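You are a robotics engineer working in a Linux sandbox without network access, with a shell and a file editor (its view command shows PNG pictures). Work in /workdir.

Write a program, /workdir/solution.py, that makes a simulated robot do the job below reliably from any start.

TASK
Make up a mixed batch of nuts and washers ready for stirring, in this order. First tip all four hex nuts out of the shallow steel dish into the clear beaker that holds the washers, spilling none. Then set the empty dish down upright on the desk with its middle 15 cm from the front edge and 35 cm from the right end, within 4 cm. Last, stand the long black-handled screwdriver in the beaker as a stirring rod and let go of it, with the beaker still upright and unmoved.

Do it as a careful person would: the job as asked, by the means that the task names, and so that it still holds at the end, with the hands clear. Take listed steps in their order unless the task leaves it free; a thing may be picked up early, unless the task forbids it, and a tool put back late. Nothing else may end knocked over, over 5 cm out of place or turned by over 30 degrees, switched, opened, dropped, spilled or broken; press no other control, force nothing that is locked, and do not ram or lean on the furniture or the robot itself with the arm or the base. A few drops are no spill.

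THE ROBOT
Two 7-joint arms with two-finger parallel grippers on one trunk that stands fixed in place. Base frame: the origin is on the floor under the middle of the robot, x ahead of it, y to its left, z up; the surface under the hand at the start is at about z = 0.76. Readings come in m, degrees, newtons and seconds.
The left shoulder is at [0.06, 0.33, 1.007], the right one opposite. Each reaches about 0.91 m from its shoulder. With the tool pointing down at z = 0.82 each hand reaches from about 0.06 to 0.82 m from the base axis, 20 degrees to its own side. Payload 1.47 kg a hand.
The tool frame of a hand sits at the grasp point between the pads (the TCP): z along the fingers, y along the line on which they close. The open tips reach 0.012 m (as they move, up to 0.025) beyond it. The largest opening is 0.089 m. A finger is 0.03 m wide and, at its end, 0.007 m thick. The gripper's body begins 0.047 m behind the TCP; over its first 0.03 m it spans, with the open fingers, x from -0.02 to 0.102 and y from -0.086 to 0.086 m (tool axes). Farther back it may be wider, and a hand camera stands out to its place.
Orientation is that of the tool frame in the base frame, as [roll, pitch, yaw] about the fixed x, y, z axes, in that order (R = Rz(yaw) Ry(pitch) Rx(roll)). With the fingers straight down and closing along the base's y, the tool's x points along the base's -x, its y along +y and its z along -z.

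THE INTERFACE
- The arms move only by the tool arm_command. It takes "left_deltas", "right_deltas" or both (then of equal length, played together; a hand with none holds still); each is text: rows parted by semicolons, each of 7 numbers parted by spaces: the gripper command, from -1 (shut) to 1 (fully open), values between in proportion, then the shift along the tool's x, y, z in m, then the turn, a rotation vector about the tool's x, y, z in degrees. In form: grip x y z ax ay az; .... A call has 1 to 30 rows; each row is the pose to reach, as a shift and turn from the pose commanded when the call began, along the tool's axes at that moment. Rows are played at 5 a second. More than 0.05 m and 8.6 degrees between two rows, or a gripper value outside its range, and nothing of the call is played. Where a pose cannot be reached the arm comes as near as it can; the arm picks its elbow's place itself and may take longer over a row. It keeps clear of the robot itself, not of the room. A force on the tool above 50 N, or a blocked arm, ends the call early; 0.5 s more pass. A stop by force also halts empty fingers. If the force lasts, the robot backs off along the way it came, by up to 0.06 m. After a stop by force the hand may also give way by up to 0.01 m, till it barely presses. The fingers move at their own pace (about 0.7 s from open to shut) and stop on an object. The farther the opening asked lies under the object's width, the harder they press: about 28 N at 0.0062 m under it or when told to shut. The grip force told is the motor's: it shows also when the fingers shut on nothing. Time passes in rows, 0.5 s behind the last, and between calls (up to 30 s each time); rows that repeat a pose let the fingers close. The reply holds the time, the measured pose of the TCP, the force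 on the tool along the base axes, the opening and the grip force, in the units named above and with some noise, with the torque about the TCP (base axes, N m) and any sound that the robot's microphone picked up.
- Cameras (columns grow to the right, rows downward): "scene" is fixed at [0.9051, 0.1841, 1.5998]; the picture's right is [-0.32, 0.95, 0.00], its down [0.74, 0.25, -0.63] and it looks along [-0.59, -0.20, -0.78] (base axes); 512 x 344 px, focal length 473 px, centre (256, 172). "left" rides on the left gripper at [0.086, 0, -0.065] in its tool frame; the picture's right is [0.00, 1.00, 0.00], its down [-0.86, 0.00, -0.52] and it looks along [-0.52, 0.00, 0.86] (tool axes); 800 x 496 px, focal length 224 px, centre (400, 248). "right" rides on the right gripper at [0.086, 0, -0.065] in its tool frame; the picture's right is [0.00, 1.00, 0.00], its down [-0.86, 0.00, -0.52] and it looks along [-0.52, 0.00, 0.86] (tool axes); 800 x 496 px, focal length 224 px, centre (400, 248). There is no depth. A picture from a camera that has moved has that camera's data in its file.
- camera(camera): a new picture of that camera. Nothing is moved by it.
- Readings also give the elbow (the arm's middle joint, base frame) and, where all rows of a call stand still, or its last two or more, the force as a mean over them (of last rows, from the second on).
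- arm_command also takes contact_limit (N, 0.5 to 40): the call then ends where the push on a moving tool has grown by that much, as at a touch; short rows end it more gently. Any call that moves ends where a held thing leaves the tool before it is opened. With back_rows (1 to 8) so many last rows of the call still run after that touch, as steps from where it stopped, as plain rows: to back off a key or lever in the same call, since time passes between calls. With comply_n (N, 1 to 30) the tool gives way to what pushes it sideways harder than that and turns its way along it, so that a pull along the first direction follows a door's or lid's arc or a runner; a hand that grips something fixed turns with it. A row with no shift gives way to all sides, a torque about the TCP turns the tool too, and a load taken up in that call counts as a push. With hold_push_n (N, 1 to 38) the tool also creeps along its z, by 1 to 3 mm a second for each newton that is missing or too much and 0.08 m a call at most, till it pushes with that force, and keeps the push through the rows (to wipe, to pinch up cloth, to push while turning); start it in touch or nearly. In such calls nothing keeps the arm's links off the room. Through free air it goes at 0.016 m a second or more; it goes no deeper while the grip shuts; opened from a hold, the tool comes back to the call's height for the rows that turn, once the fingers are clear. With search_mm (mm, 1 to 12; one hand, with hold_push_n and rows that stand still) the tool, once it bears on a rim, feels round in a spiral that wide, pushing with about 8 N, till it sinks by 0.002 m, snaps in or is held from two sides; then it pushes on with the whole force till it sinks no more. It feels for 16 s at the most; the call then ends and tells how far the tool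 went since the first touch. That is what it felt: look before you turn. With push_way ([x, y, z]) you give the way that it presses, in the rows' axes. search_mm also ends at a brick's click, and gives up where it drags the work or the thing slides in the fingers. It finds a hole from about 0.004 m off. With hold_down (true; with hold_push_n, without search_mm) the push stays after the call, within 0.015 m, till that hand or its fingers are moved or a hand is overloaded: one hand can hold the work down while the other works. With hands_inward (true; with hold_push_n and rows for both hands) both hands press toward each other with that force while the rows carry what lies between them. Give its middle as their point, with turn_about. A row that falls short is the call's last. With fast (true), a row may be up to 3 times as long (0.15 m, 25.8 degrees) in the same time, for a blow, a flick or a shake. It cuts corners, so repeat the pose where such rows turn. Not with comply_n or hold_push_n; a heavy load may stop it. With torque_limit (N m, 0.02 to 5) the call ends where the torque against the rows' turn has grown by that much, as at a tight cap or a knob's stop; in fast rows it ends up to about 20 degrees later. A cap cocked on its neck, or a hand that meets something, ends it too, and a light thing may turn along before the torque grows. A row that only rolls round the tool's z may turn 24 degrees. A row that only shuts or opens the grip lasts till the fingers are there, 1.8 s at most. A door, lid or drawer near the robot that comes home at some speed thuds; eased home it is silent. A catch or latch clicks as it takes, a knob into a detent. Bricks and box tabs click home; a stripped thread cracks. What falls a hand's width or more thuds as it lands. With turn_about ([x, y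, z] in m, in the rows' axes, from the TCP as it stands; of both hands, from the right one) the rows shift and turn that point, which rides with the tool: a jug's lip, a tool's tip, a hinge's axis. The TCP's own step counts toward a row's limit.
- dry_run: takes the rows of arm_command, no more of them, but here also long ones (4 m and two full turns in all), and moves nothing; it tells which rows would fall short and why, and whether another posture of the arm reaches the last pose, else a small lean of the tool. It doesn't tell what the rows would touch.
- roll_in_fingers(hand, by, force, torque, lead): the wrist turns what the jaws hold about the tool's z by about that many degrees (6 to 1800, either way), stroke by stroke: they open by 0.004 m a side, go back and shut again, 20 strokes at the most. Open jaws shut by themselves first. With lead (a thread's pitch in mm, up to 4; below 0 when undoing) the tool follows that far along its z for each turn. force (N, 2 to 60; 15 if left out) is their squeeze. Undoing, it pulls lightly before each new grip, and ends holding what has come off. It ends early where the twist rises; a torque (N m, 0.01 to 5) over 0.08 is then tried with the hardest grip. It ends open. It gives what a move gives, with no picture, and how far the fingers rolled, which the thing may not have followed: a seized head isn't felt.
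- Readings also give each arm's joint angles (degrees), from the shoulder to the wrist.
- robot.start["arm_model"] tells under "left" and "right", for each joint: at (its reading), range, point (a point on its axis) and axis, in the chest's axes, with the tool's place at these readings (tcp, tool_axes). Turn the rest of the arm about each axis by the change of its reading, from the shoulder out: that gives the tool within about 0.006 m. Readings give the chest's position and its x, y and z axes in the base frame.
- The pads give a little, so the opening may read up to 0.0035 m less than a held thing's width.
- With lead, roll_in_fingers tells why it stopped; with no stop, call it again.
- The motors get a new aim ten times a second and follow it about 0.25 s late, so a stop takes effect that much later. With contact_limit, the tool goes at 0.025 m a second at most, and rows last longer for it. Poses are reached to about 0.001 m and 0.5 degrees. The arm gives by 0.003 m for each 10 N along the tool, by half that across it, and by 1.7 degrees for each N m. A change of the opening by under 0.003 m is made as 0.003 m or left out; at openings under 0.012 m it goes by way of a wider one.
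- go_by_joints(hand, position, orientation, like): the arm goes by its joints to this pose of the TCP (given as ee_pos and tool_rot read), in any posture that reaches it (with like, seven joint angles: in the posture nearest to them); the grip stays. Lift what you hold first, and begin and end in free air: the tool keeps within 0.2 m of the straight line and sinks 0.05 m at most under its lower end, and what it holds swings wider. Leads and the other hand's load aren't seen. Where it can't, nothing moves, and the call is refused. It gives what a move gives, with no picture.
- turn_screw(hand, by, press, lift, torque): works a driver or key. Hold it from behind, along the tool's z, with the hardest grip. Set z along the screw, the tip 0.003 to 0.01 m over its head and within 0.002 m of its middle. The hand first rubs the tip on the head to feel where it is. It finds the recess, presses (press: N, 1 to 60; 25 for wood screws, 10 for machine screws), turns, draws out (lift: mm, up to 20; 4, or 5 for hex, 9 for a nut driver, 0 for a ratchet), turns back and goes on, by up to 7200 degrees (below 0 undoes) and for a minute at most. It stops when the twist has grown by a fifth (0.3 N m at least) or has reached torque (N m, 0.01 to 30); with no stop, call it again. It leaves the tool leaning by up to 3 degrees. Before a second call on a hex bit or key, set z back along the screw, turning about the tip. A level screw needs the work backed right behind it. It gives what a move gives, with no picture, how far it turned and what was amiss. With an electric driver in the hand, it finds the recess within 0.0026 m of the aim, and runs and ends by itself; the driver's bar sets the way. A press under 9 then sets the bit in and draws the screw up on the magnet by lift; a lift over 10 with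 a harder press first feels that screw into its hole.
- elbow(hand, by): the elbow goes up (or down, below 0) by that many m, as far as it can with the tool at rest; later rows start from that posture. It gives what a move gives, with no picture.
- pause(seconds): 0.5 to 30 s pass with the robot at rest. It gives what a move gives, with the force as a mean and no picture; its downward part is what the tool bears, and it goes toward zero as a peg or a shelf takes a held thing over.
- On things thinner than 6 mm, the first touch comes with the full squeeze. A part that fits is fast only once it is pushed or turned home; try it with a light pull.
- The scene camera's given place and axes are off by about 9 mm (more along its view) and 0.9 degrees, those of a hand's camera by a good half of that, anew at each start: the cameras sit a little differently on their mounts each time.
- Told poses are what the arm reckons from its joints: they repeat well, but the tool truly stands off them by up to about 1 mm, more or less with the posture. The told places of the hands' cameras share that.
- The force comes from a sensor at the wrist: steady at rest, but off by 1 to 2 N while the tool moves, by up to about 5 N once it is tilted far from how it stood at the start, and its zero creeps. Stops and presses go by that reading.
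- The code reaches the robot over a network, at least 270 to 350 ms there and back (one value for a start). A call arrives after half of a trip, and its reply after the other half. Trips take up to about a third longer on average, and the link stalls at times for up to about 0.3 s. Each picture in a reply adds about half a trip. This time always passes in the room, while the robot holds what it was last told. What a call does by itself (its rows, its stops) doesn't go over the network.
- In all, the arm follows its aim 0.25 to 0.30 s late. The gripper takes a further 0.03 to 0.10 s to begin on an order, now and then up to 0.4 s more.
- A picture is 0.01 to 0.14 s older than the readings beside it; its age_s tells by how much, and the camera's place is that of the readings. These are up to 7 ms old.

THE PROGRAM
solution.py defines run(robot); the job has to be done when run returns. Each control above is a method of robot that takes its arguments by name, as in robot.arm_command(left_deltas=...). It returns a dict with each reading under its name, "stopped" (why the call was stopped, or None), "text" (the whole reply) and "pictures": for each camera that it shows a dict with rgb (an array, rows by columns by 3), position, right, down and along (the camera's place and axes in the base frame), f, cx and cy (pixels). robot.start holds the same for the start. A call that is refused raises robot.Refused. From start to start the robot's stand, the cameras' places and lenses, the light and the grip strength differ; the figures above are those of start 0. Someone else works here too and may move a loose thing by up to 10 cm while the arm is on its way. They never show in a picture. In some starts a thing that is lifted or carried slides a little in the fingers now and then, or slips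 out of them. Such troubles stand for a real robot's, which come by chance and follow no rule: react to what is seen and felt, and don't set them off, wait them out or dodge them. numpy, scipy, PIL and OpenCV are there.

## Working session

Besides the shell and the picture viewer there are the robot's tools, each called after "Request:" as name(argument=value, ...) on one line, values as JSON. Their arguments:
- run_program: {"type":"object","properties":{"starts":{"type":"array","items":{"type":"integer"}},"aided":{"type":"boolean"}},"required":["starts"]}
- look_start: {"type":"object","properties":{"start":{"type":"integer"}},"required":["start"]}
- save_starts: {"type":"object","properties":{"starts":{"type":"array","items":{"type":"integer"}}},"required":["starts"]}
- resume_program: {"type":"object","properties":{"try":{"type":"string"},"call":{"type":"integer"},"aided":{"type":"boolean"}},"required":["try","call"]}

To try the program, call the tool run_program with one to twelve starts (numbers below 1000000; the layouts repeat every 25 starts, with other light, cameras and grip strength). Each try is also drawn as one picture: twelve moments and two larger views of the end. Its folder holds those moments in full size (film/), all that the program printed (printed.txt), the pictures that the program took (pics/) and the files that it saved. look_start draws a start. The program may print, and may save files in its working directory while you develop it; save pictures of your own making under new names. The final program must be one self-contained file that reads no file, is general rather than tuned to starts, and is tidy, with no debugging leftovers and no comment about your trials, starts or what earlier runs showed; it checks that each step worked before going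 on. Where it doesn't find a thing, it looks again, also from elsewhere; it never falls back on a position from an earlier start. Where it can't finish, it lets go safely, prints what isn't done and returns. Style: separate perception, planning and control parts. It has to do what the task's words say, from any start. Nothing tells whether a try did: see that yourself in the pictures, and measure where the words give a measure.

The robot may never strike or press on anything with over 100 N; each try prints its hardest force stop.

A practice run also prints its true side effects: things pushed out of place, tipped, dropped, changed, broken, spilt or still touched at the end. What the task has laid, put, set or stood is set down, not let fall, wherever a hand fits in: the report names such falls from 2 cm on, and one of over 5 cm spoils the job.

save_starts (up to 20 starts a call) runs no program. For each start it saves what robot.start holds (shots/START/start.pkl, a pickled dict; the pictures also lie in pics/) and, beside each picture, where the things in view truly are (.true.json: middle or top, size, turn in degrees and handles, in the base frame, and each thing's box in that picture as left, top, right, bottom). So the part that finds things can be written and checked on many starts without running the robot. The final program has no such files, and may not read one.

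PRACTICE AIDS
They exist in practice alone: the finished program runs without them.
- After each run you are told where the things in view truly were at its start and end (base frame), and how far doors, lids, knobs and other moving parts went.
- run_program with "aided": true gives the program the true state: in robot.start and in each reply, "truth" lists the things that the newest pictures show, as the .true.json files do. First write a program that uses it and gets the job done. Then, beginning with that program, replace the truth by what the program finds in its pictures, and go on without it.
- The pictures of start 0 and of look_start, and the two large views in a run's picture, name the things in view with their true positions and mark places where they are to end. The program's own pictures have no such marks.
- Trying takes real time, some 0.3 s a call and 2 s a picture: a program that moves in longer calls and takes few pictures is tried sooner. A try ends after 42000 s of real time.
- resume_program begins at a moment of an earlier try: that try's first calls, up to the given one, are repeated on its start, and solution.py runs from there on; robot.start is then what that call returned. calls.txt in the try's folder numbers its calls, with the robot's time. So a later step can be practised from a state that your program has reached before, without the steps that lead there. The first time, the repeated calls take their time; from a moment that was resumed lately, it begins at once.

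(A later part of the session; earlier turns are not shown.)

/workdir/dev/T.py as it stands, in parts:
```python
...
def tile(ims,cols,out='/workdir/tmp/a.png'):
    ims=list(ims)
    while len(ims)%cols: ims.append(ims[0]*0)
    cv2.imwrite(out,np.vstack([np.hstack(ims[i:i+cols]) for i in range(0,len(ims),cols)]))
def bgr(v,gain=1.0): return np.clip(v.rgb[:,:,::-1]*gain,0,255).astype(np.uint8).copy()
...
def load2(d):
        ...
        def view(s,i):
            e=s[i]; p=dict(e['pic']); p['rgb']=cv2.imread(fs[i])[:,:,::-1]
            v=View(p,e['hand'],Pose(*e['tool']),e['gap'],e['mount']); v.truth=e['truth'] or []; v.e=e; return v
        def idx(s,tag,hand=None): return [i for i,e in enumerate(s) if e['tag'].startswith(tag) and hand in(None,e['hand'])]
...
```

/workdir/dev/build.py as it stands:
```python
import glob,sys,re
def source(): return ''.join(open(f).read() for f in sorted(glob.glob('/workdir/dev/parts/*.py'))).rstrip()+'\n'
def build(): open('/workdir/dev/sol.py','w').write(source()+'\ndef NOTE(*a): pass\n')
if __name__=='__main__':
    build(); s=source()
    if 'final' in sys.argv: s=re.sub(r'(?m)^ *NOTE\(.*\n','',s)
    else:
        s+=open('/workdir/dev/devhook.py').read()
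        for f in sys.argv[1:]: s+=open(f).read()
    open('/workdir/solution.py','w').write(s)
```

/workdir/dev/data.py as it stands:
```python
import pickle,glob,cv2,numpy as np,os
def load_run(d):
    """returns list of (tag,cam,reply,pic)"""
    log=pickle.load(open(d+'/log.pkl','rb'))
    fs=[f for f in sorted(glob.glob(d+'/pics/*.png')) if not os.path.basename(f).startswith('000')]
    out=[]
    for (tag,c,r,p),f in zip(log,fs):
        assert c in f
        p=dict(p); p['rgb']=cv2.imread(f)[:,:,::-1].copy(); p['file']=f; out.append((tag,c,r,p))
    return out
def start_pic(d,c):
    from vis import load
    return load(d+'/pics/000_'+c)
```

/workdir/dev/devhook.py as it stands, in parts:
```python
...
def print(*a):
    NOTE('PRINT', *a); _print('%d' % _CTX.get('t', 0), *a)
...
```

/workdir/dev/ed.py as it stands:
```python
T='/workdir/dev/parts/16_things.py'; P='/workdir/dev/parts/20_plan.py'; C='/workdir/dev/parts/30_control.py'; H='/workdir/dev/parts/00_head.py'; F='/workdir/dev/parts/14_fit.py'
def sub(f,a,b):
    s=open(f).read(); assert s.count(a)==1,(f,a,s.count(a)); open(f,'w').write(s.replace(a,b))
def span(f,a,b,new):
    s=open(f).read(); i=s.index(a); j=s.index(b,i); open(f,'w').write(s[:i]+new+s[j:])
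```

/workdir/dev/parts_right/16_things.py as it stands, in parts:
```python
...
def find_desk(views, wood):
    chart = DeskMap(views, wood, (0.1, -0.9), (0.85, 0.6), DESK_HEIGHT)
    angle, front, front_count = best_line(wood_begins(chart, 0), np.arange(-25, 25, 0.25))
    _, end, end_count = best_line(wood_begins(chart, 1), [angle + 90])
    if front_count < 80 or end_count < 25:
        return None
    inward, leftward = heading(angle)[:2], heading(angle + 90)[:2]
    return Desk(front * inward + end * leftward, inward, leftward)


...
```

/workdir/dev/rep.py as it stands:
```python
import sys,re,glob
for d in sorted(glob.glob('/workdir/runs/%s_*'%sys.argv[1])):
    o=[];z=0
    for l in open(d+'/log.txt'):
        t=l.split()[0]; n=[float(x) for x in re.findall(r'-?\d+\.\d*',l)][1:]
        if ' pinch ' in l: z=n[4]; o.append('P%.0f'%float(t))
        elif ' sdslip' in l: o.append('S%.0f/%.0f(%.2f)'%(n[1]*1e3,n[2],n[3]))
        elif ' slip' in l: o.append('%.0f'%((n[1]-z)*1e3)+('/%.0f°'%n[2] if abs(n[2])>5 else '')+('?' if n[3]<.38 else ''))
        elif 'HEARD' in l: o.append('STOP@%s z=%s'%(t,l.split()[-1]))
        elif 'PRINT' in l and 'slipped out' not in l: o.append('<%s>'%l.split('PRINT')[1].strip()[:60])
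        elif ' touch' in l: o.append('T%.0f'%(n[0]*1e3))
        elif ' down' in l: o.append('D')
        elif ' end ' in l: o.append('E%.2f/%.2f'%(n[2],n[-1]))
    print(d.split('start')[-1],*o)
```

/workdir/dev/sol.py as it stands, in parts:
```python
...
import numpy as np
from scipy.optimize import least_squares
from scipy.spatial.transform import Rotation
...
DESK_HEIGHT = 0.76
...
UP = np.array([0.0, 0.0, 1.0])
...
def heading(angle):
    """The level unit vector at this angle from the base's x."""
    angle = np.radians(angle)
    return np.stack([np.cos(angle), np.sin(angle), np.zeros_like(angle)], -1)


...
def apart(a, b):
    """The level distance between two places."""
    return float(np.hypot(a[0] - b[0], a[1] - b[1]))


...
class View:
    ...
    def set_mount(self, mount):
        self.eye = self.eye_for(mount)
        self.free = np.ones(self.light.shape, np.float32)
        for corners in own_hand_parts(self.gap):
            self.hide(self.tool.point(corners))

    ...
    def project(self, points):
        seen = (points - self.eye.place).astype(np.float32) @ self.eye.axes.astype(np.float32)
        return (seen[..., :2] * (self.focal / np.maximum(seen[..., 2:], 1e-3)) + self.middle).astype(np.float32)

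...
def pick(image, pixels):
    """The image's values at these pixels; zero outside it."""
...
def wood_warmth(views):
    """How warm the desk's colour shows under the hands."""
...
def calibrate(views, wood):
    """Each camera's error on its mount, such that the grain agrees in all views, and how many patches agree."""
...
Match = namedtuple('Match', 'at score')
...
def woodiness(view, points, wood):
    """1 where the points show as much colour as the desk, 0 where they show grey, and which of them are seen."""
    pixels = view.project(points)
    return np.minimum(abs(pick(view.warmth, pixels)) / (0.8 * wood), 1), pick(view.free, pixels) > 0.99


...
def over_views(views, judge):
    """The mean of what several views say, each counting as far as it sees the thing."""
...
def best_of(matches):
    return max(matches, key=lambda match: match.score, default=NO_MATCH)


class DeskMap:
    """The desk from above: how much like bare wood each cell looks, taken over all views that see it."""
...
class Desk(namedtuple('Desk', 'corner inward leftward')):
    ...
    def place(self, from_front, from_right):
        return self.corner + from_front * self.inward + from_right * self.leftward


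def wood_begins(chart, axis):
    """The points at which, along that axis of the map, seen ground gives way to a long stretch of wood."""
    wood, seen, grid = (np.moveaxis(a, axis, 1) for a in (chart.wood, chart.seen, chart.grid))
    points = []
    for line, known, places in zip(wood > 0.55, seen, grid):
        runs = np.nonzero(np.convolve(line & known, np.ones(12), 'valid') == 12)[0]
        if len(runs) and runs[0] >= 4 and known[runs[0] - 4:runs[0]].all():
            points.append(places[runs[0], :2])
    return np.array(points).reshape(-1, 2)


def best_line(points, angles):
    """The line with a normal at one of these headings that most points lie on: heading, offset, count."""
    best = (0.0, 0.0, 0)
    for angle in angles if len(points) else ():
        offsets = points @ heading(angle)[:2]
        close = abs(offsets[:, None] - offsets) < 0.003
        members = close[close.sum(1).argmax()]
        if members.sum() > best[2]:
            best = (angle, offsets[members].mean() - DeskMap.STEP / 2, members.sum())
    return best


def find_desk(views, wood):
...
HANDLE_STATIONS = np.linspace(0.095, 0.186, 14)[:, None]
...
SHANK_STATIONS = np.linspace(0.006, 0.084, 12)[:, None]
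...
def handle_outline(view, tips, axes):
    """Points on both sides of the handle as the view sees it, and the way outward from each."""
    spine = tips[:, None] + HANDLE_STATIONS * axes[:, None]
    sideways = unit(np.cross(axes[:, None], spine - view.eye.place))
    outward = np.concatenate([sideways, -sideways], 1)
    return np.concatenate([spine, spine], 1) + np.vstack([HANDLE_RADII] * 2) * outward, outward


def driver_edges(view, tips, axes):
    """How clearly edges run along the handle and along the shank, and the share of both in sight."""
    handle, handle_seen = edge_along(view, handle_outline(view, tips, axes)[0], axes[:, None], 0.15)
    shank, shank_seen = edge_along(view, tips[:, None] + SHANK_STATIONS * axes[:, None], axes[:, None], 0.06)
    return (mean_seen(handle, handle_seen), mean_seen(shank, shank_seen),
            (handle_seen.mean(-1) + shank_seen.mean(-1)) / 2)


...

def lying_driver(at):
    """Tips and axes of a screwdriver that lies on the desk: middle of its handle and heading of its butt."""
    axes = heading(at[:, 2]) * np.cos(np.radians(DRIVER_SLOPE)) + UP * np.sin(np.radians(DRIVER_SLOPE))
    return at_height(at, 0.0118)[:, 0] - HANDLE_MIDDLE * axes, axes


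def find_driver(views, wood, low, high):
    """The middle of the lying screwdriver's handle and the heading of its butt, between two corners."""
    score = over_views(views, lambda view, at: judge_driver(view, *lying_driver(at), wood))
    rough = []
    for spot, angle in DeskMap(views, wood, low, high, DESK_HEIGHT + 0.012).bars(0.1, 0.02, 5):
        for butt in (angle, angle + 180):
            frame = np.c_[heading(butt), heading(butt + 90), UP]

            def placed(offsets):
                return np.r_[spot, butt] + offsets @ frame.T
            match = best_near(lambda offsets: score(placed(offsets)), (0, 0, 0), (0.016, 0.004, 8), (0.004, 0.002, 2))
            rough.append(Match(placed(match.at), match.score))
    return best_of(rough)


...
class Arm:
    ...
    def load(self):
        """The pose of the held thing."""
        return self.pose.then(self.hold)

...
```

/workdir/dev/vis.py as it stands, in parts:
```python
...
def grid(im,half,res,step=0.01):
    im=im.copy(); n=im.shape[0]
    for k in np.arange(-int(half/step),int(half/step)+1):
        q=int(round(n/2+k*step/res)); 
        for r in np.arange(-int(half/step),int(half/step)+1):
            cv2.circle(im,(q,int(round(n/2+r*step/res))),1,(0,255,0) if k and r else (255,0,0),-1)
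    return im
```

Request:
run_program(starts=[37,38,39,40], aided=true)

```text
start 37: the program ran to its end; ended at 238 s after 122 calls; force stops 0; side effects: none; picture: runs/013_start37/film.png
truly, at the start (base frame, m): fuse dish middle [0.54, -0.13, 0.77], turned -90.0 degrees; lab beaker middle [0.52, 0.032, 0.807], turned -90.0 degrees; nut middle [0.527, -0.117, 0.768], turned -90.0 degrees; nut middle [0.527, -0.143, 0.768], turned -90.0 degrees; nut middle [0.553, -0.117, 0.768], turned -90.0 degrees; nut middle [0.553, -0.143, 0.768], turned -90.0 degrees; desk front top [0.45, 0.25, 0.76], turned -90.0 degrees; flat screwdriver middle [0.472, 0.17, 0.769], turned -71.0 degrees
truly, at the end (base frame, m): fuse dish middle [0.33, -0.206, 0.77], turned -109.0 degrees; lab beaker middle [0.52, 0.032, 0.807], turned -90.0 degrees; nut middle [0.513, 0.052, 0.772], turned 2.0 degrees; nut middle [0.542, 0.031, 0.775], turned 100.0 degrees; nut middle [0.534, 0.046, 0.772], turned -134.0 degrees; nut middle [0.506, 0.016, 0.771], turned -96.0 degrees; desk front top [0.45, 0.25, 0.76], turned -90.0 degrees; flat screwdriver middle [0.538, 0.033, 0.851], turned -60.0 degrees; tester switch middle [0.692, 0.319, 0.814], turned to -10.0 degrees (shut -10.0, open 10.0); fuse holder cap middle [0.692, 0.278, 0.821], turned -90.0 degrees; test probe middle [0.614, 0.512, 0.768], turned 108.0 degrees; test probe middle [0.64, 0.503, 0.768], turned 104.0 degrees; fuel gauge tester middle [0.721, 0.33, 0.795], turned -90.0 degrees
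truly, parts that move: tester switch turns from -10 (shut) to 10 (open) degrees: -10 at the start, -10 to -10 on the way, -10 at the end; monitor power key slides from 0 (shut) to 1 (open) mm: -0 at the start, -0 to -0 on the way, -0 at the end; monitor screen turns from -4 (shut) to 14 (open) degrees: 0 at the start, 0 to 0 on the way, 0 at the end; soldering iron power key slides from 0 (shut) to 1 (open) mm: -0 at the start, -0 to -0 on the way, -0 at the end; top desk pedestal drawer slides from 0 (shut) to 455 (open) mm: 0 at the start, 0 to 0 on the way, 0 at the end
82 Setback: the dish has slid in the fingers.

start 38: the program ran to its end; ended at 159 s after 79 calls; force stops 0; side effects: none; picture: runs/013_start38/film.png
truly, at the start (base frame, m): fuse dish middle [0.59, -0.18, 0.77], turned -90.0 degrees; lab beaker middle [0.57, -0.018, 0.807], turned -90.0 degrees; nut middle [0.577, -0.167, 0.768], turned -90.0 degrees; nut middle [0.577, -0.193, 0.768], turned -90.0 degrees; nut middle [0.603, -0.167, 0.768], turned -90.0 degrees; nut middle [0.603, -0.193, 0.768], turned -90.0 degrees; desk front top [0.5, 0.2, 0.76], turned -90.0 degrees; flat screwdriver middle [0.522, 0.12, 0.769], turned -71.0 degrees
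truly, at the end (base frame, m): fuse dish middle [0.513, -0.259, 0.77], turned -98.0 degrees; lab beaker middle [0.57, -0.018, 0.807], turned -90.0 degrees; nut middle [0.57, -0.001, 0.768], turned -10.0 degrees; nut middle [0.563, -0.02, 0.771], turned -142.0 degrees; nut middle [0.588, -0.006, 0.773], turned -56.0 degrees; nut middle [0.584, -0.03, 0.771], turned 129.0 degrees; desk front top [0.5, 0.2, 0.76], turned -90.0 degrees; flat screwdriver middle [0.587, -0.015, 0.85], turned -63.0 degrees; test probe middle [0.664, 0.462, 0.768], turned 108.0 degrees; tester switch middle [0.742, 0.269, 0.814], turned to -10.0 degrees (shut -10.0, open 10.0); test probe middle [0.69, 0.453, 0.768], turned 104.0 degrees; fuse holder cap middle [0.742, 0.228, 0.821], turned -90.0 degrees
truly, parts that move: tester switch turns from -10 (shut) to 10 (open) degrees: -10 at the start, -10 to -10 on the way, -10 at the end; fuel gauge needle turns from 0 (shut) to 100 (open) degrees: -0 at the start, -0 to -0 on the way, -0 at the end; soldering iron power key slides from 0 (shut) to 1 (open) mm: -0 at the start, -0 to -0 on the way, -0 at the end

start 39: the program ran to its end; ended at 153 s after 77 calls; force stops 0; side effects: none; picture: runs/013_start39/film.png
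truly, at the start (base frame, m): fuse dish middle [0.59, -0.08, 0.77], turned -90.0 degrees; lab beaker middle [0.57, 0.082, 0.807], turned -90.0 degrees; nut middle [0.577, -0.067, 0.768], turned -90.0 degrees; nut middle [0.577, -0.093, 0.768], turned -90.0 degrees; nut middle [0.603, -0.067, 0.768], turned -90.0 degrees; nut middle [0.603, -0.093, 0.768], turned -90.0 degrees; desk front top [0.5, 0.3, 0.76], turned -90.0 degrees; flat screwdriver middle [0.522, 0.22, 0.769], turned -71.0 degrees
truly, at the end (base frame, m): fuse dish middle [0.52, -0.15, 0.77], turned -102.0 degrees; lab beaker middle [0.57, 0.083, 0.807], turned -92.0 degrees; nut middle [0.592, 0.081, 0.77], turned 112.0 degrees; nut middle [0.554, 0.085, 0.771], turned 33.0 degrees; nut middle [0.584, 0.097, 0.768], turned 114.0 degrees; nut middle [0.566, 0.102, 0.77], turned 22.0 degrees; desk front top [0.5, 0.3, 0.76], turned -90.0 degrees; flat screwdriver middle [0.587, 0.087, 0.85], turned -63.0 degrees; fuse holder cap middle [0.742, 0.328, 0.821], turned -90.0 degrees; tester switch middle [0.742, 0.369, 0.814], turned to -10.0 degrees (shut -10.0, open 10.0); washer middle [0.555, 0.093, 0.765], turned -95.0 degrees
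truly, parts that move: tester switch turns from -10 (shut) to 10 (open) degrees: -10 at the start, -10 to -10 on the way, -10 at the end; fuel gauge needle turns from 0 (shut) to 100 (open) degrees: -0 at the start, -0 to -0 on the way, -0 at the end; soldering iron power key slides from 0 (shut) to 1 (open) mm: -0 at the start, -0 to -0 on the way, -0 at the end

start 40: the program ran to its end; ended at 154 s after 79 calls; force stops 0; side effects: none; picture: runs/013_start40/film.png
truly, at the start (base frame, m): fuse dish middle [0.59, -0.13, 0.77], turned -90.0 degrees; lab beaker middle [0.57, 0.032, 0.807], turned -90.0 degrees; nut middle [0.577, -0.117, 0.768], turned -90.0 degrees; nut middle [0.577, -0.143, 0.768], turned -90.0 degrees; nut middle [0.603, -0.117, 0.768], turned -90.0 degrees; nut middle [0.603, -0.143, 0.768], turned -90.0 degrees; desk front top [0.5, 0.25, 0.76], turned -90.0 degrees; flat screwdriver middle [0.522, 0.17, 0.769], turned -71.0 degrees
truly, at the end (base frame, m): fuse dish middle [0.521, -0.208, 0.77], turned -89.0 degrees; lab beaker middle [0.57, 0.032, 0.807], turned -90.0 degrees; nut middle [0.591, 0.035, 0.768], turned 158.0 degrees; nut middle [0.563, 0.051, 0.77], turned 136.0 degrees; nut middle [0.581, 0.048, 0.772], turned 45.0 degrees; nut middle [0.569, 0.016, 0.771], turned 6.0 degrees; desk front top [0.5, 0.25, 0.76], turned -90.0 degrees; flat screwdriver middle [0.587, 0.037, 0.851], turned -61.0 degrees; tester switch middle [0.742, 0.319, 0.814], turned to -10.0 degrees (shut -10.0, open 10.0); fuse holder cap middle [0.742, 0.278, 0.821], turned -90.0 degrees; test probe middle [0.664, 0.512, 0.768], turned 108.0 degrees
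truly, parts that move: tester switch turns from -10 (shut) to 10 (open) degrees: -10 at the start, -10 to -10 on the way, -10 at the end; fuel gauge needle turns from 0 (shut) to 100 (open) degrees: -0 at the start, -0 to -0 on the way, -0 at the end; soldering iron power key slides from 0 (shut) to 1 (open) mm: -0 at the start, -0 to -0 on the way, -0 at the end
```

```bash
cd /workdir/dev && python3 rep.py 013 | cut -c1-200; cat > t_37.py <<'E'
from T import *
L=load2('/workdir/runs/013_start37'); ids=L.idx('survey'); print(ids,[L[i]['hand'] for i in ids])
V=[L.view(i) for i in ids]; w=wood_warmth(V); m,a=calibrate(V,w); print(w,a,m)
print(find_desk(V,w))
chart = DeskMap(V, w, (0.1, -0.9), (0.85, 0.6), DESK_HEIGHT)
im=cv2.cvtColor((chart.wood*200*chart.seen).astype(np.uint8),cv2.COLOR_GRAY2BGR)
for ax,c in ((0,(0,0,255)),(1,(0,255,0))):
    for p in wood_begins(chart,ax): im[int(round((p[0]-.1)/.003)),int(round((p[1]+.9)/.003))]=c
im=cv2.resize(im[::-1,::-1],(800,400),interpolation=cv2.INTER_NEAREST)
im=np.vstack([im,np.zeros((96,800,3),np.uint8)])
sm=[cv2.resize(bgr(v),(400,248)) for v in V[:4]]
tile([im,np.vstack([np.hstack(sm[:2]),np.hstack(sm[2:])])],2)
E
python3 t_37.py
```

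```text
37 P65 1 7 6 10/-7° <Setback: the dish has slid in the fingers.> 14/-10° D P123 3 1 2 1 4 4 D S-1/2(0.63) S-0/5(0.61) S2/3(0.44) T9 E0.56/0.49
38 P42 2 2 3 2 2 4 D S-1/1(0.59) S-1/1(0.47) S-1/2(0.43) T15 E0.56/0.48
39 P39 2 2 2 3 2 4 D S-0/2(0.62) S-1/2(0.58) S0/0(0.44) T12 E0.58/0.53
40 P41 1 1 1 1 2 3 D S-3/2(0.63) S-1/1(0.59) S-1/-0(0.36) T6 E0.58/0.53
[0, 1, 2, 3, 4, 5, 6, 7] ['left', 'left', 'right', 'right', 'left', 'left', 'right', 'right']
0.23391392827033997 1887 {'left': array([-0.003,  0.004, -0.004, -0.005,  0.001, -0.007]), 'right': array([-0.001, -0.003,  0.007,  0.001, -0.001,  0.006])}
Desk(corner=array([ 0.314, -0.555]), inward=array([ 1.   , -0.004]), leftward=array([0.004, 1.   ]))
```

View /workdir/tmp/a.png

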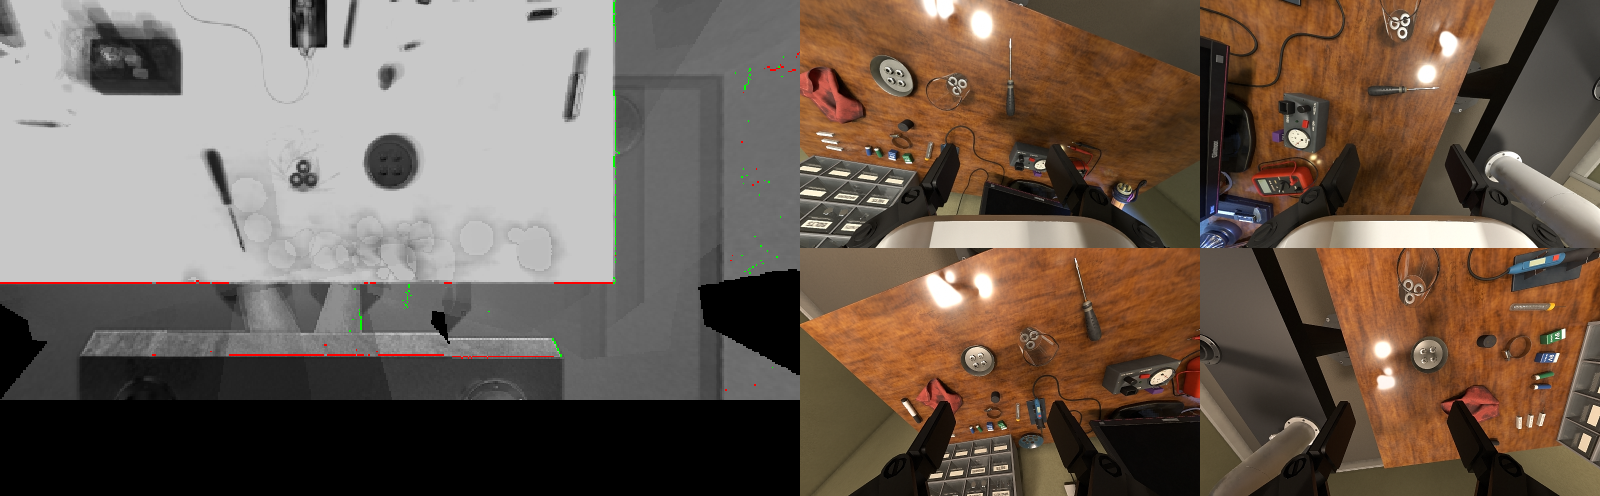

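```bash
cd /workdir/dev && grep -m8 'spot' ../runs/013_start37/log.txt | cut -c1-70; python3 - <<'E'
from ed import *
span(T,"def wood_begins(","def best_line(",'''def wood_begins(chart, axis):
    """The points at which, along that axis of the map, the colour steps up to a deep stretch of wood."""
    def mean_over(image, first, last):
        cells = np.arange(-36, 37)
        return correlate1d(np.float32(image), ((cells >= first) & (cells < last)) / (last - first), axis)
    step = mean_over(chart.wood, 0, 3) - mean_over(chart.wood, -3, 0)
    sharpest = (step > 0.15) & (step == maximum_filter1d(step, 9, axis))
    backed = (mean_over(chart.wood, 0, 36) > 0.85) & (mean_over(chart.wood, -12, 0) < 0.8)
    return chart.grid[sharpest & backed & (mean_over(chart.seen, -4, 36) > 0.99)][:, :2]


''')
sub(H,"from scipy.optimize","from scipy.ndimage import correlate1d, maximum_filter1d\nfrom scipy.optimize")
E
cat > t_desk.py <<'E'
from T import *
from multiprocessing import Pool
def prep(d):
    f='/workdir/tmp/cal_%s.pkl'%os.path.basename(d); L=load2(d); V=[L.view(i) for i in L.idx('survey')[:4]]
    if not os.path.exists(f):
        w=wood_warmth(V); pickle.dump((w,*calibrate(V,w)),open(f,'wb'))
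    w,m,a=pickle.load(open(f,'rb'))
    for v in V: v.set_mount(m[v.hand])
    return L,V,w,a
def layout(L):
    b=[e['places']['beaker'] for e in L if 'beaker' in e['places']][0]
    return np.array((0,0) if b[0]<.545 else (.05,-.05) if b[1]<.005 else (.05,.05) if b[1]>.055 else (.05,0))
def one(d):
    L,V,w,a=prep(d); chart=DeskMap(V,w,(0.1,-0.9),(0.85,0.6),DESK_HEIGHT); k=find_desk(V,w); o=[]
    p=wood_begins(chart,0); an,f,c=best_line(p,np.arange(-25,25,.25)); c2=best_line(p[abs(p@heading(an)[:2]-f)>.012],np.arange(-25,25,1.))[2]
    q=wood_begins(chart,1); _,e,n=best_line(q,[an+90]); n2=best_line(q[abs(q@heading(an+90)[:2]-e)>.012],[an+90])[2]
    err=None if k is None else ((k.place(.15,.35)-layout(L)-(.47,-.2))*1000).round()
    out=chart.wood[:,:][chart.seen&(chart.grid[...,1]<e-.02)]
    return d.split('start')[-1],w,a,err,an,c,c2,n,n2,np.median(out)
if __name__=='__main__':
    ds=[d for p in sys.argv[1:] for d in sorted(glob.glob('/workdir/runs/%s_*'%p))]
    R=Pool(2).map(one,ds)
    print('; '.join('%s w%.2f %s %d/%d %d/%d g%.2f'%(r[0],r[1],r[3],*r[5:]) for r in R)); print('min agreeing',min(r[2] for r in R))
E
timeout 570 python3 t_desk.py 008 009 010 011 012 013
```

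```text
 41.9 spot dish [ 0.5398 -0.1292] 0.54
 41.9 spot beaker [0.5199 0.0296] 0.60
 41.9 spot screwdriver [ 0.517   0.1853 17.75  ] 0.66
 48.4 spot beaker [0.5198 0.031 ] 0.76
 51.0 spot dish [ 0.54   -0.1295] 0.61
 51.0 spot beaker [0.5199 0.0318] 0.70
 54.8 spot dish [ 0.5395 -0.1289] 0.69
 57.1 spot dish [ 0.5389 -0.1296] 0.71
14 w0.22 [-0. -3.] 309/31 109/20 g0.39; 19 w0.23 [-1. -9.] 352/23 104/28 g0.42; 20 w0.19 [ 0. -6.] 315/24 106/31 g0.32; 9 w0.21 [-3.  6.] 345/23 102/28 g0.34; 12 w0.20 [2. 2.] 344/21 93/41 g0.41; 21 w0.21 [-5. -6.] 336/29 103/24 g0.37; 22 w0.23 [1. 2.] 368/23 101/32 g0.46; 23 w0.22 [1. 2.] 320/25 100/31 g0.33; 24 w0.20 [-0. -9.] 319/24 79/30 g0.22; 9 w0.21 [-3.  6.] 345/23 102/28 g0.34; 100 w0.23 [ -1. -10.] 360/27 114/39 g0.37; 101 w0.22 [-4. -1.] 343/23 103/24 g0.33; 102 w0.19 [ 0. -3.] 290/23 103/26 g0.22; 103 w0.23 [2. 5.] 349/21 102/32 g0.45; 104 w0.22 [-5. -6.] 348/26 100/32 g0.40; 105 w0.22 [-2. -6.] 334/22 103/26 g0.31; 106 w0.20 [-0. -3.] 299/32 94/25 g0.31; 107 w0.22 [ 0. -7.] 340/20 103/29 g0.37; 108 w0.21 [ -1. -13.] 350/25 106/39 g0.40; 109 w0.23 [1. 2.] 353/25 101/27 g0.42; 110 w0.23 [-2.  5.] 342/27 113/25 g0.53; 111 w0.20 [-1.  2.] 326/22 112/25 g0.43; 25 w0.21 [4. 2.] 352/31 101/40 g0.43; 26 w0.21 [-2.  1.] 346/23 102/27 g0.33; 27 w0.21 [-2.  0.] 326/23 115/26 g0.31; 28 w0.23 [ 2. -3.] 326/22 102/29 g0.37; 29 w0.23 [-5. -9.] 350/24 100/36 g0.42; 30 w0.21 [-0. -8.] 331/22 96/25 g0.29; 31 w0.18 [-3. -3.] 283/21 104/28 g0.13; 32 w0.23 [2. 3.] 327/21 101/30 g0.36; 33 w0.19 [-2. -5.] 335/22 116/36 g0.31; 34 w0.22 [-3. -1.] 348/25 104/25 g0.38; 35 w0.18 [-1.  5.] 291/32 107/26 g0.17; 36 w0.24 [2. 3.] 343/22 90/33 g0.44; 37 w0.23 [-0. -4.] 377/25 111/31 g0.56; 38 w0.25 [-3. -6.] 344/25 106/22 g0.40; 39 w0.22 [1. 2.] 323/23 111/32 g0.39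; 40 w0.23 [ 2. -4.] 351/24 104/31 g0.43
min agreeing 283
```

```bash
cd /workdir/dev && sed -i 's/front_count < 80 or end_count < 25/front_count < 120 or end_count < 55/' parts/16_things.py && cat > t_marg.py <<'E'
from t_desk import *
def allm(fn,*a):
    got=[]; old=sol.best_of
    def bo(ms): ms=list(ms); got.extend(ms); return old(ms)
    sol.best_of=bo
    try: fn(*a)
    finally: sol.best_of=old
    return got
def one(d):
    L,V,w,a=prep(d); sh=layout(L); fr=.317+sh[0]; o={}
    for n,fn,t in (('dish',find_dish,(.54,-.13)),('beaker',find_beaker,(.52,.031)),('sd',find_driver,(.517,.185))):
        ms=allm(fn,V,w,(fr,-.6),(fr+.4,.6)); t=sh+t
        ok=lambda m: apart(m.at,t)<.012 and (n!='sd' or abs((m.at[2]-17+180)%360-180)<8)
        tm=best_of(m for m in ms if ok(m)); fm=best_of(m for m in ms if not ok(m))
        o[n]=(tm.score,fm.score,None if fm.at is None else fm.at[:2]-t,d.split('start')[-1])
    return o
if __name__=='__main__':
    ds=[d for p in sys.argv[1:] for d in sorted(glob.glob('/workdir/runs/%s_*'%p))]
    R=Pool(2).map(one,ds)
    for n in R[0]:
        r=sorted((x[n] for x in R),key=lambda x:x[0]-x[1]); print(n,'true min %.2f false max %.2f'%(min(x[0] for x in r),max(x[1] for x in r)),['%s %.2f/%.2f %s'%(x[3],x[0],x[1],x[2]) for x in r[:4]])
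E
timeout 570 python3 t_marg.py 009 010 011 012 013; python3 - <<'E'
import glob,re,collections
D=collections.defaultdict(list)
for d in glob.glob('/workdir/runs/0[01][0-9]_*/log.txt'):
    if '/008' in d or '/011' in d or '/012' in d: continue
    tag=''
    for l in open(d):
        w=l.split()
        if w[1]=='look': tag=w[3]+' '+w[4]
        elif w[1] in('spot',): D[(w[2],tag)].append(float(w[-1]))
        elif w[1] in('confirm','slip','sdslip','pinch','nutness','heed','end'): D[(w[1],tag)].append(float(w[-1]))
for k in sorted(D): print(*k,len(D[k]),'%.2f..%.2f'%(min(D[k]),max(D[k])))
E
```

```text
dish true min 0.52 false max 0.16 ['108 0.52/0.11 [ 0.115 -0.348]', '28 0.55/0.13 [0.186 0.539]', '37 0.56/0.14 [0.189 0.535]', '36 0.56/0.14 [0.189 0.539]']
beaker true min 0.49 false max 0.23 ['106 0.49/0.23 [0.177 0.365]', '108 0.50/0.20 [0.193 0.387]', '30 0.49/0.18 [0.19  0.251]', '105 0.51/0.17 [0.187 0.252]']
sd true min 0.60 false max 0.62 ['26 0.68/0.62 [ 0.141 -0.643]', '100 0.70/0.58 [ 0.15 -0.65]', '33 0.71/0.58 [ 0.143 -0.649]', '111 0.70/0.57 [ 0.145 -0.643]']
beaker left locate/tip_nuts 10 0.61..0.81
beaker right locate/place_dish 2 0.71..0.88
beaker right locate/tip_nuts 46 0.59..0.89
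beaker right locate/watch_beaker 22 0.56..0.80
beaker right look_at_driver/aim_driver 22 0.49..0.71
beaker right stand_driver/attempt 22 0.64..0.82
beaker right survey/attempt 22 0.49..0.65
confirm left look_at_dish/aim_dish 5 0.76..0.80
confirm right aim_dish/tip_nuts 18 0.75..0.89
dish left locate/tip_nuts 5 0.51..0.64
dish left pick_dish/tip_nuts 10 0.50..0.75
dish left place_dish/attempt 4 0.56..0.71
dish right locate/place_dish 2 0.43..0.45
dish right locate/tip_nuts 23 0.45..0.61
dish right pick_dish/place_dish 2 0.57..0.60
dish right pick_dish/tip_nuts 46 0.45..0.73
dish right place_dish/attempt 17 0.54..0.71
dish right survey/attempt 22 0.52..0.62
end right stand_driver/attempt 22 0.48..0.58
heed left pick_dish/tip_nuts 5 0.20..0.43
heed right pick_driver/stand_driver 4 0.70..0.81
nutness left look_at_dish/tip_nuts 4 0.02..0.06
nutness right look_at_dish/tip_nuts 18 0.01..0.03
pinch left pick_dish/tip_nuts 5 0.70..0.77
pinch right pick_dish/place_dish 1 0.73..0.73
pinch right pick_dish/tip_nuts 23 0.69..0.83
screwdriver left locate/pick_driver 18 0.62..0.67
screwdriver left locate/stand_driver 4 0.58..0.66
screwdriver left pick_driver/stand_driver 22 0.54..0.64
screwdriver right survey/attempt 22 0.60..0.71
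sdslip right look_at_driver/aim_driver 16 0.45..0.61
sdslip right look_at_driver/pick_driver 16 0.58..0.65
sdslip right look_at_driver/stand_driver 16 0.30..0.44
slip left look_at_dish/aim_dish 5 0.40..0.47
slip left look_at_dish/check_dish 15 0.58..0.77
slip left look_at_dish/set_dish_down 5 0.69..0.75
slip left look_at_dish/tip_nuts 4 0.68..0.75
slip right look_at_dish/check_dish 57 0.60..0.82
slip right look_at_dish/set_dish_down 18 0.68..0.83
slip right look_at_dish/tip_nuts 18 0.67..0.81
slip right look_at_driver/aim_driver 6 0.28..0.35
slip right look_at_driver/pick_driver 6 0.48..0.53
slip right look_at_driver/stand_driver 6 0.27..0.35
```

```bash
cd /workdir/dev && cat > t_pen.py <<'E'
from t_marg import *
def feats(V,at,w):
    tips,axes=lying_driver(at[None]); o=[]
    for v in V:
        h,s,share=driver_edges(v,tips,axes)
        if share[0]<.3: continue
        line,out=handle_outline(v,tips,axes)
        li=pick(v.light,v.project(line-0.005*out)); lo=pick(v.light,v.project(line+0.007*out))
        o.append((h[0],s[0],np.clip((lo-li)/.3,-1,1).mean(),share[0]))
    o=np.array(o); return (o[:,:3]*o[:,3:]).sum(0)/o[:,3].sum()
def one(d):
    L,V,w,a=prep(d); sh=layout(L); fr=.317+sh[0]; t=sh+(.517,.185)
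    ms=allm(find_driver,V,w,(fr,-.6),(fr+.4,.6))
    tm=best_of(m for m in ms if apart(m.at,t)<.012); fm=best_of(m for m in ms if apart(m.at,t)>.1)
    near=[np.r_[feats([L.view(i)],tm.at,w)] for i in L.idx('locate','left')[-1:]]
    return np.r_[tm.score,feats(V,tm.at,w),near[0][2],fm.score,feats(V,fm.at,w),fm.at[1]-t[1]]
if __name__=='__main__':
    ds=[d for p in sys.argv[1:] for d in sorted(glob.glob('/workdir/runs/%s_*'%p))]
    R=np.array(Pool(2).map(one,ds)); print('true min',R[:,:5].min(0),'max',R[:,:5].max(0)); print(R[np.argsort(-R[:,5])][[0,1,2,3,8,12,16,20],5:])
E
timeout 570 python3 t_pen.py 009 010 013
```

```text
true min [ 0.603  0.331  0.817 -0.059  0.659] max [0.709 0.413 0.922 0.181 0.839]
[[ 0.584  0.613  0.717 -0.324 -0.65 ]
 [ 0.571  0.606  0.678 -0.443 -0.643]
 [ 0.545  0.574  0.728 -0.254 -0.641]
 [ 0.517  0.579  0.621 -0.226 -0.645]
 [ 0.373  0.584  0.295  0.022 -0.646]
 [ 0.351  0.178  0.724  0.141  0.411]
 [ 0.32   0.176  0.597  0.406 -0.633]
 [ 0.303  0.49   0.228 -0.567 -0.651]]
```

```bash
cd /workdir/dev && python3 - <<'E'
s=open('t_pen.py').read()
s=s.replace("o.append((h[0],s[0],np.clip((lo-li)/.3,-1,1).mean(),share[0]))","""side=np.cross(UP,axes)[:,None]; sp=tips[:,None]+SHANK_STATIONS*axes[:,None]
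        flank=np.minimum(woodiness(v,sp+.009*side,w)[0],woodiness(v,sp-.009*side,w)[0]).mean()
        lc=pick(v.light,v.project(tips[:,None]+HANDLE_STATIONS*axes[:,None]))
        o.append((flank,np.clip((lc-np.median(lo)-.2)/.3,0,1).mean(),np.median(lc)-np.median(lo),share[0]))""")
s=s.replace("near[0][2],","*near[0][:2],").replace("R[:,:5]","R[:,:6]").replace("R[:,5])][[0,1,2,3,8,12,16,20],5:]","R[:,6])][[0,1,2,3,8,12,16,20],6:]")
open('t_pen.py','w').write(s)
E
timeout 570 python3 t_pen.py 009 010 013
```

```text
true min [0.603 0.818 0.139 0.076 0.936 0.045] max [0.709 1.    0.477 0.341 1.    0.427]
[[ 0.584  0.615  0.927  0.814 -0.65 ]
 [ 0.571  0.762  0.929  0.871 -0.643]
 [ 0.545  0.563  0.857  0.788 -0.641]
 [ 0.517  0.745  0.891  0.661 -0.645]
 [ 0.373  0.583  0.357 -0.816 -0.646]
 [ 0.351  0.311  0.    -0.054  0.411]
 [ 0.32   0.275  0.006 -0.221 -0.633]
 [ 0.303  0.37   0.977  2.85  -0.651]]
```

```bash
cd /workdir/dev && python3 - <<'E'
from ed import *
sub(T,"def lying_driver(at):",'''def paleness(view, tips, axes):
    """From 0 to 1, how far the handle shows too light for a black one, and the share of it in sight."""
    outline, outward = handle_outline(view, tips, axes)
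    spine = view.project(tips[:, None] + HANDLE_STATIONS * axes[:, None])
    around = view.project(outline + 0.007 * outward)
    lighter = np.median(pick(view.light, spine), -1) - np.median(pick(view.light, around), -1)
    return np.clip((lighter - 0.4) / 0.3, 0, 1), (pick(view.free, spine) > 0.99).mean(-1)


def lying_driver(at):''')
sub(T,"    rough = []\n","    pale = over_views(views, lambda view, at: paleness(view, *lying_driver(at)))\n    matches = []\n")
sub(T,"""            rough.append(Match(placed(match.at), match.score))
    return best_of(rough)""","""            matches.append(Match(placed(match.at), match.score - 0.35 * pale(placed(match.at[None]))[0]))
    return best_of(matches)""")
E
cat > t_pen2.py <<'E'
from t_marg import *
def one(d):
    L,V,w,a=prep(d); sh=layout(L); fr=.317+sh[0]; t=sh+(.517,.185)
    ms=allm(find_driver,V,w,(fr,-.6),(fr+.4,.6))
    tm=best_of(m for m in ms if apart(m.at,t)<.012); fm=best_of(m for m in ms if apart(m.at,t)>.012)
    near=[find_driver([L.view(i)],w,t-.14,t+.14).score for i in L.idx('locate','left')[-1:]+L.idx('pick_driver','left')[:1]]
    return np.r_[tm.score,near,fm.score]
if __name__=='__main__':
    ds=[d for p in sys.argv[1:] for d in sorted(glob.glob('/workdir/runs/%s_*'%p))]
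    R=np.array(Pool(2).map(one,ds)); print('min',R.min(0),'max',R.max(0),'margin',(R[:,0]-R[:,3]).min())
E
timeout 570 python3 t_pen2.py 009 010 013 && python3 build.py
```

```text
min [0.603 0.583 0.539 0.211] max [0.705 0.67  0.642 0.428] margin 0.22670362695173318
```

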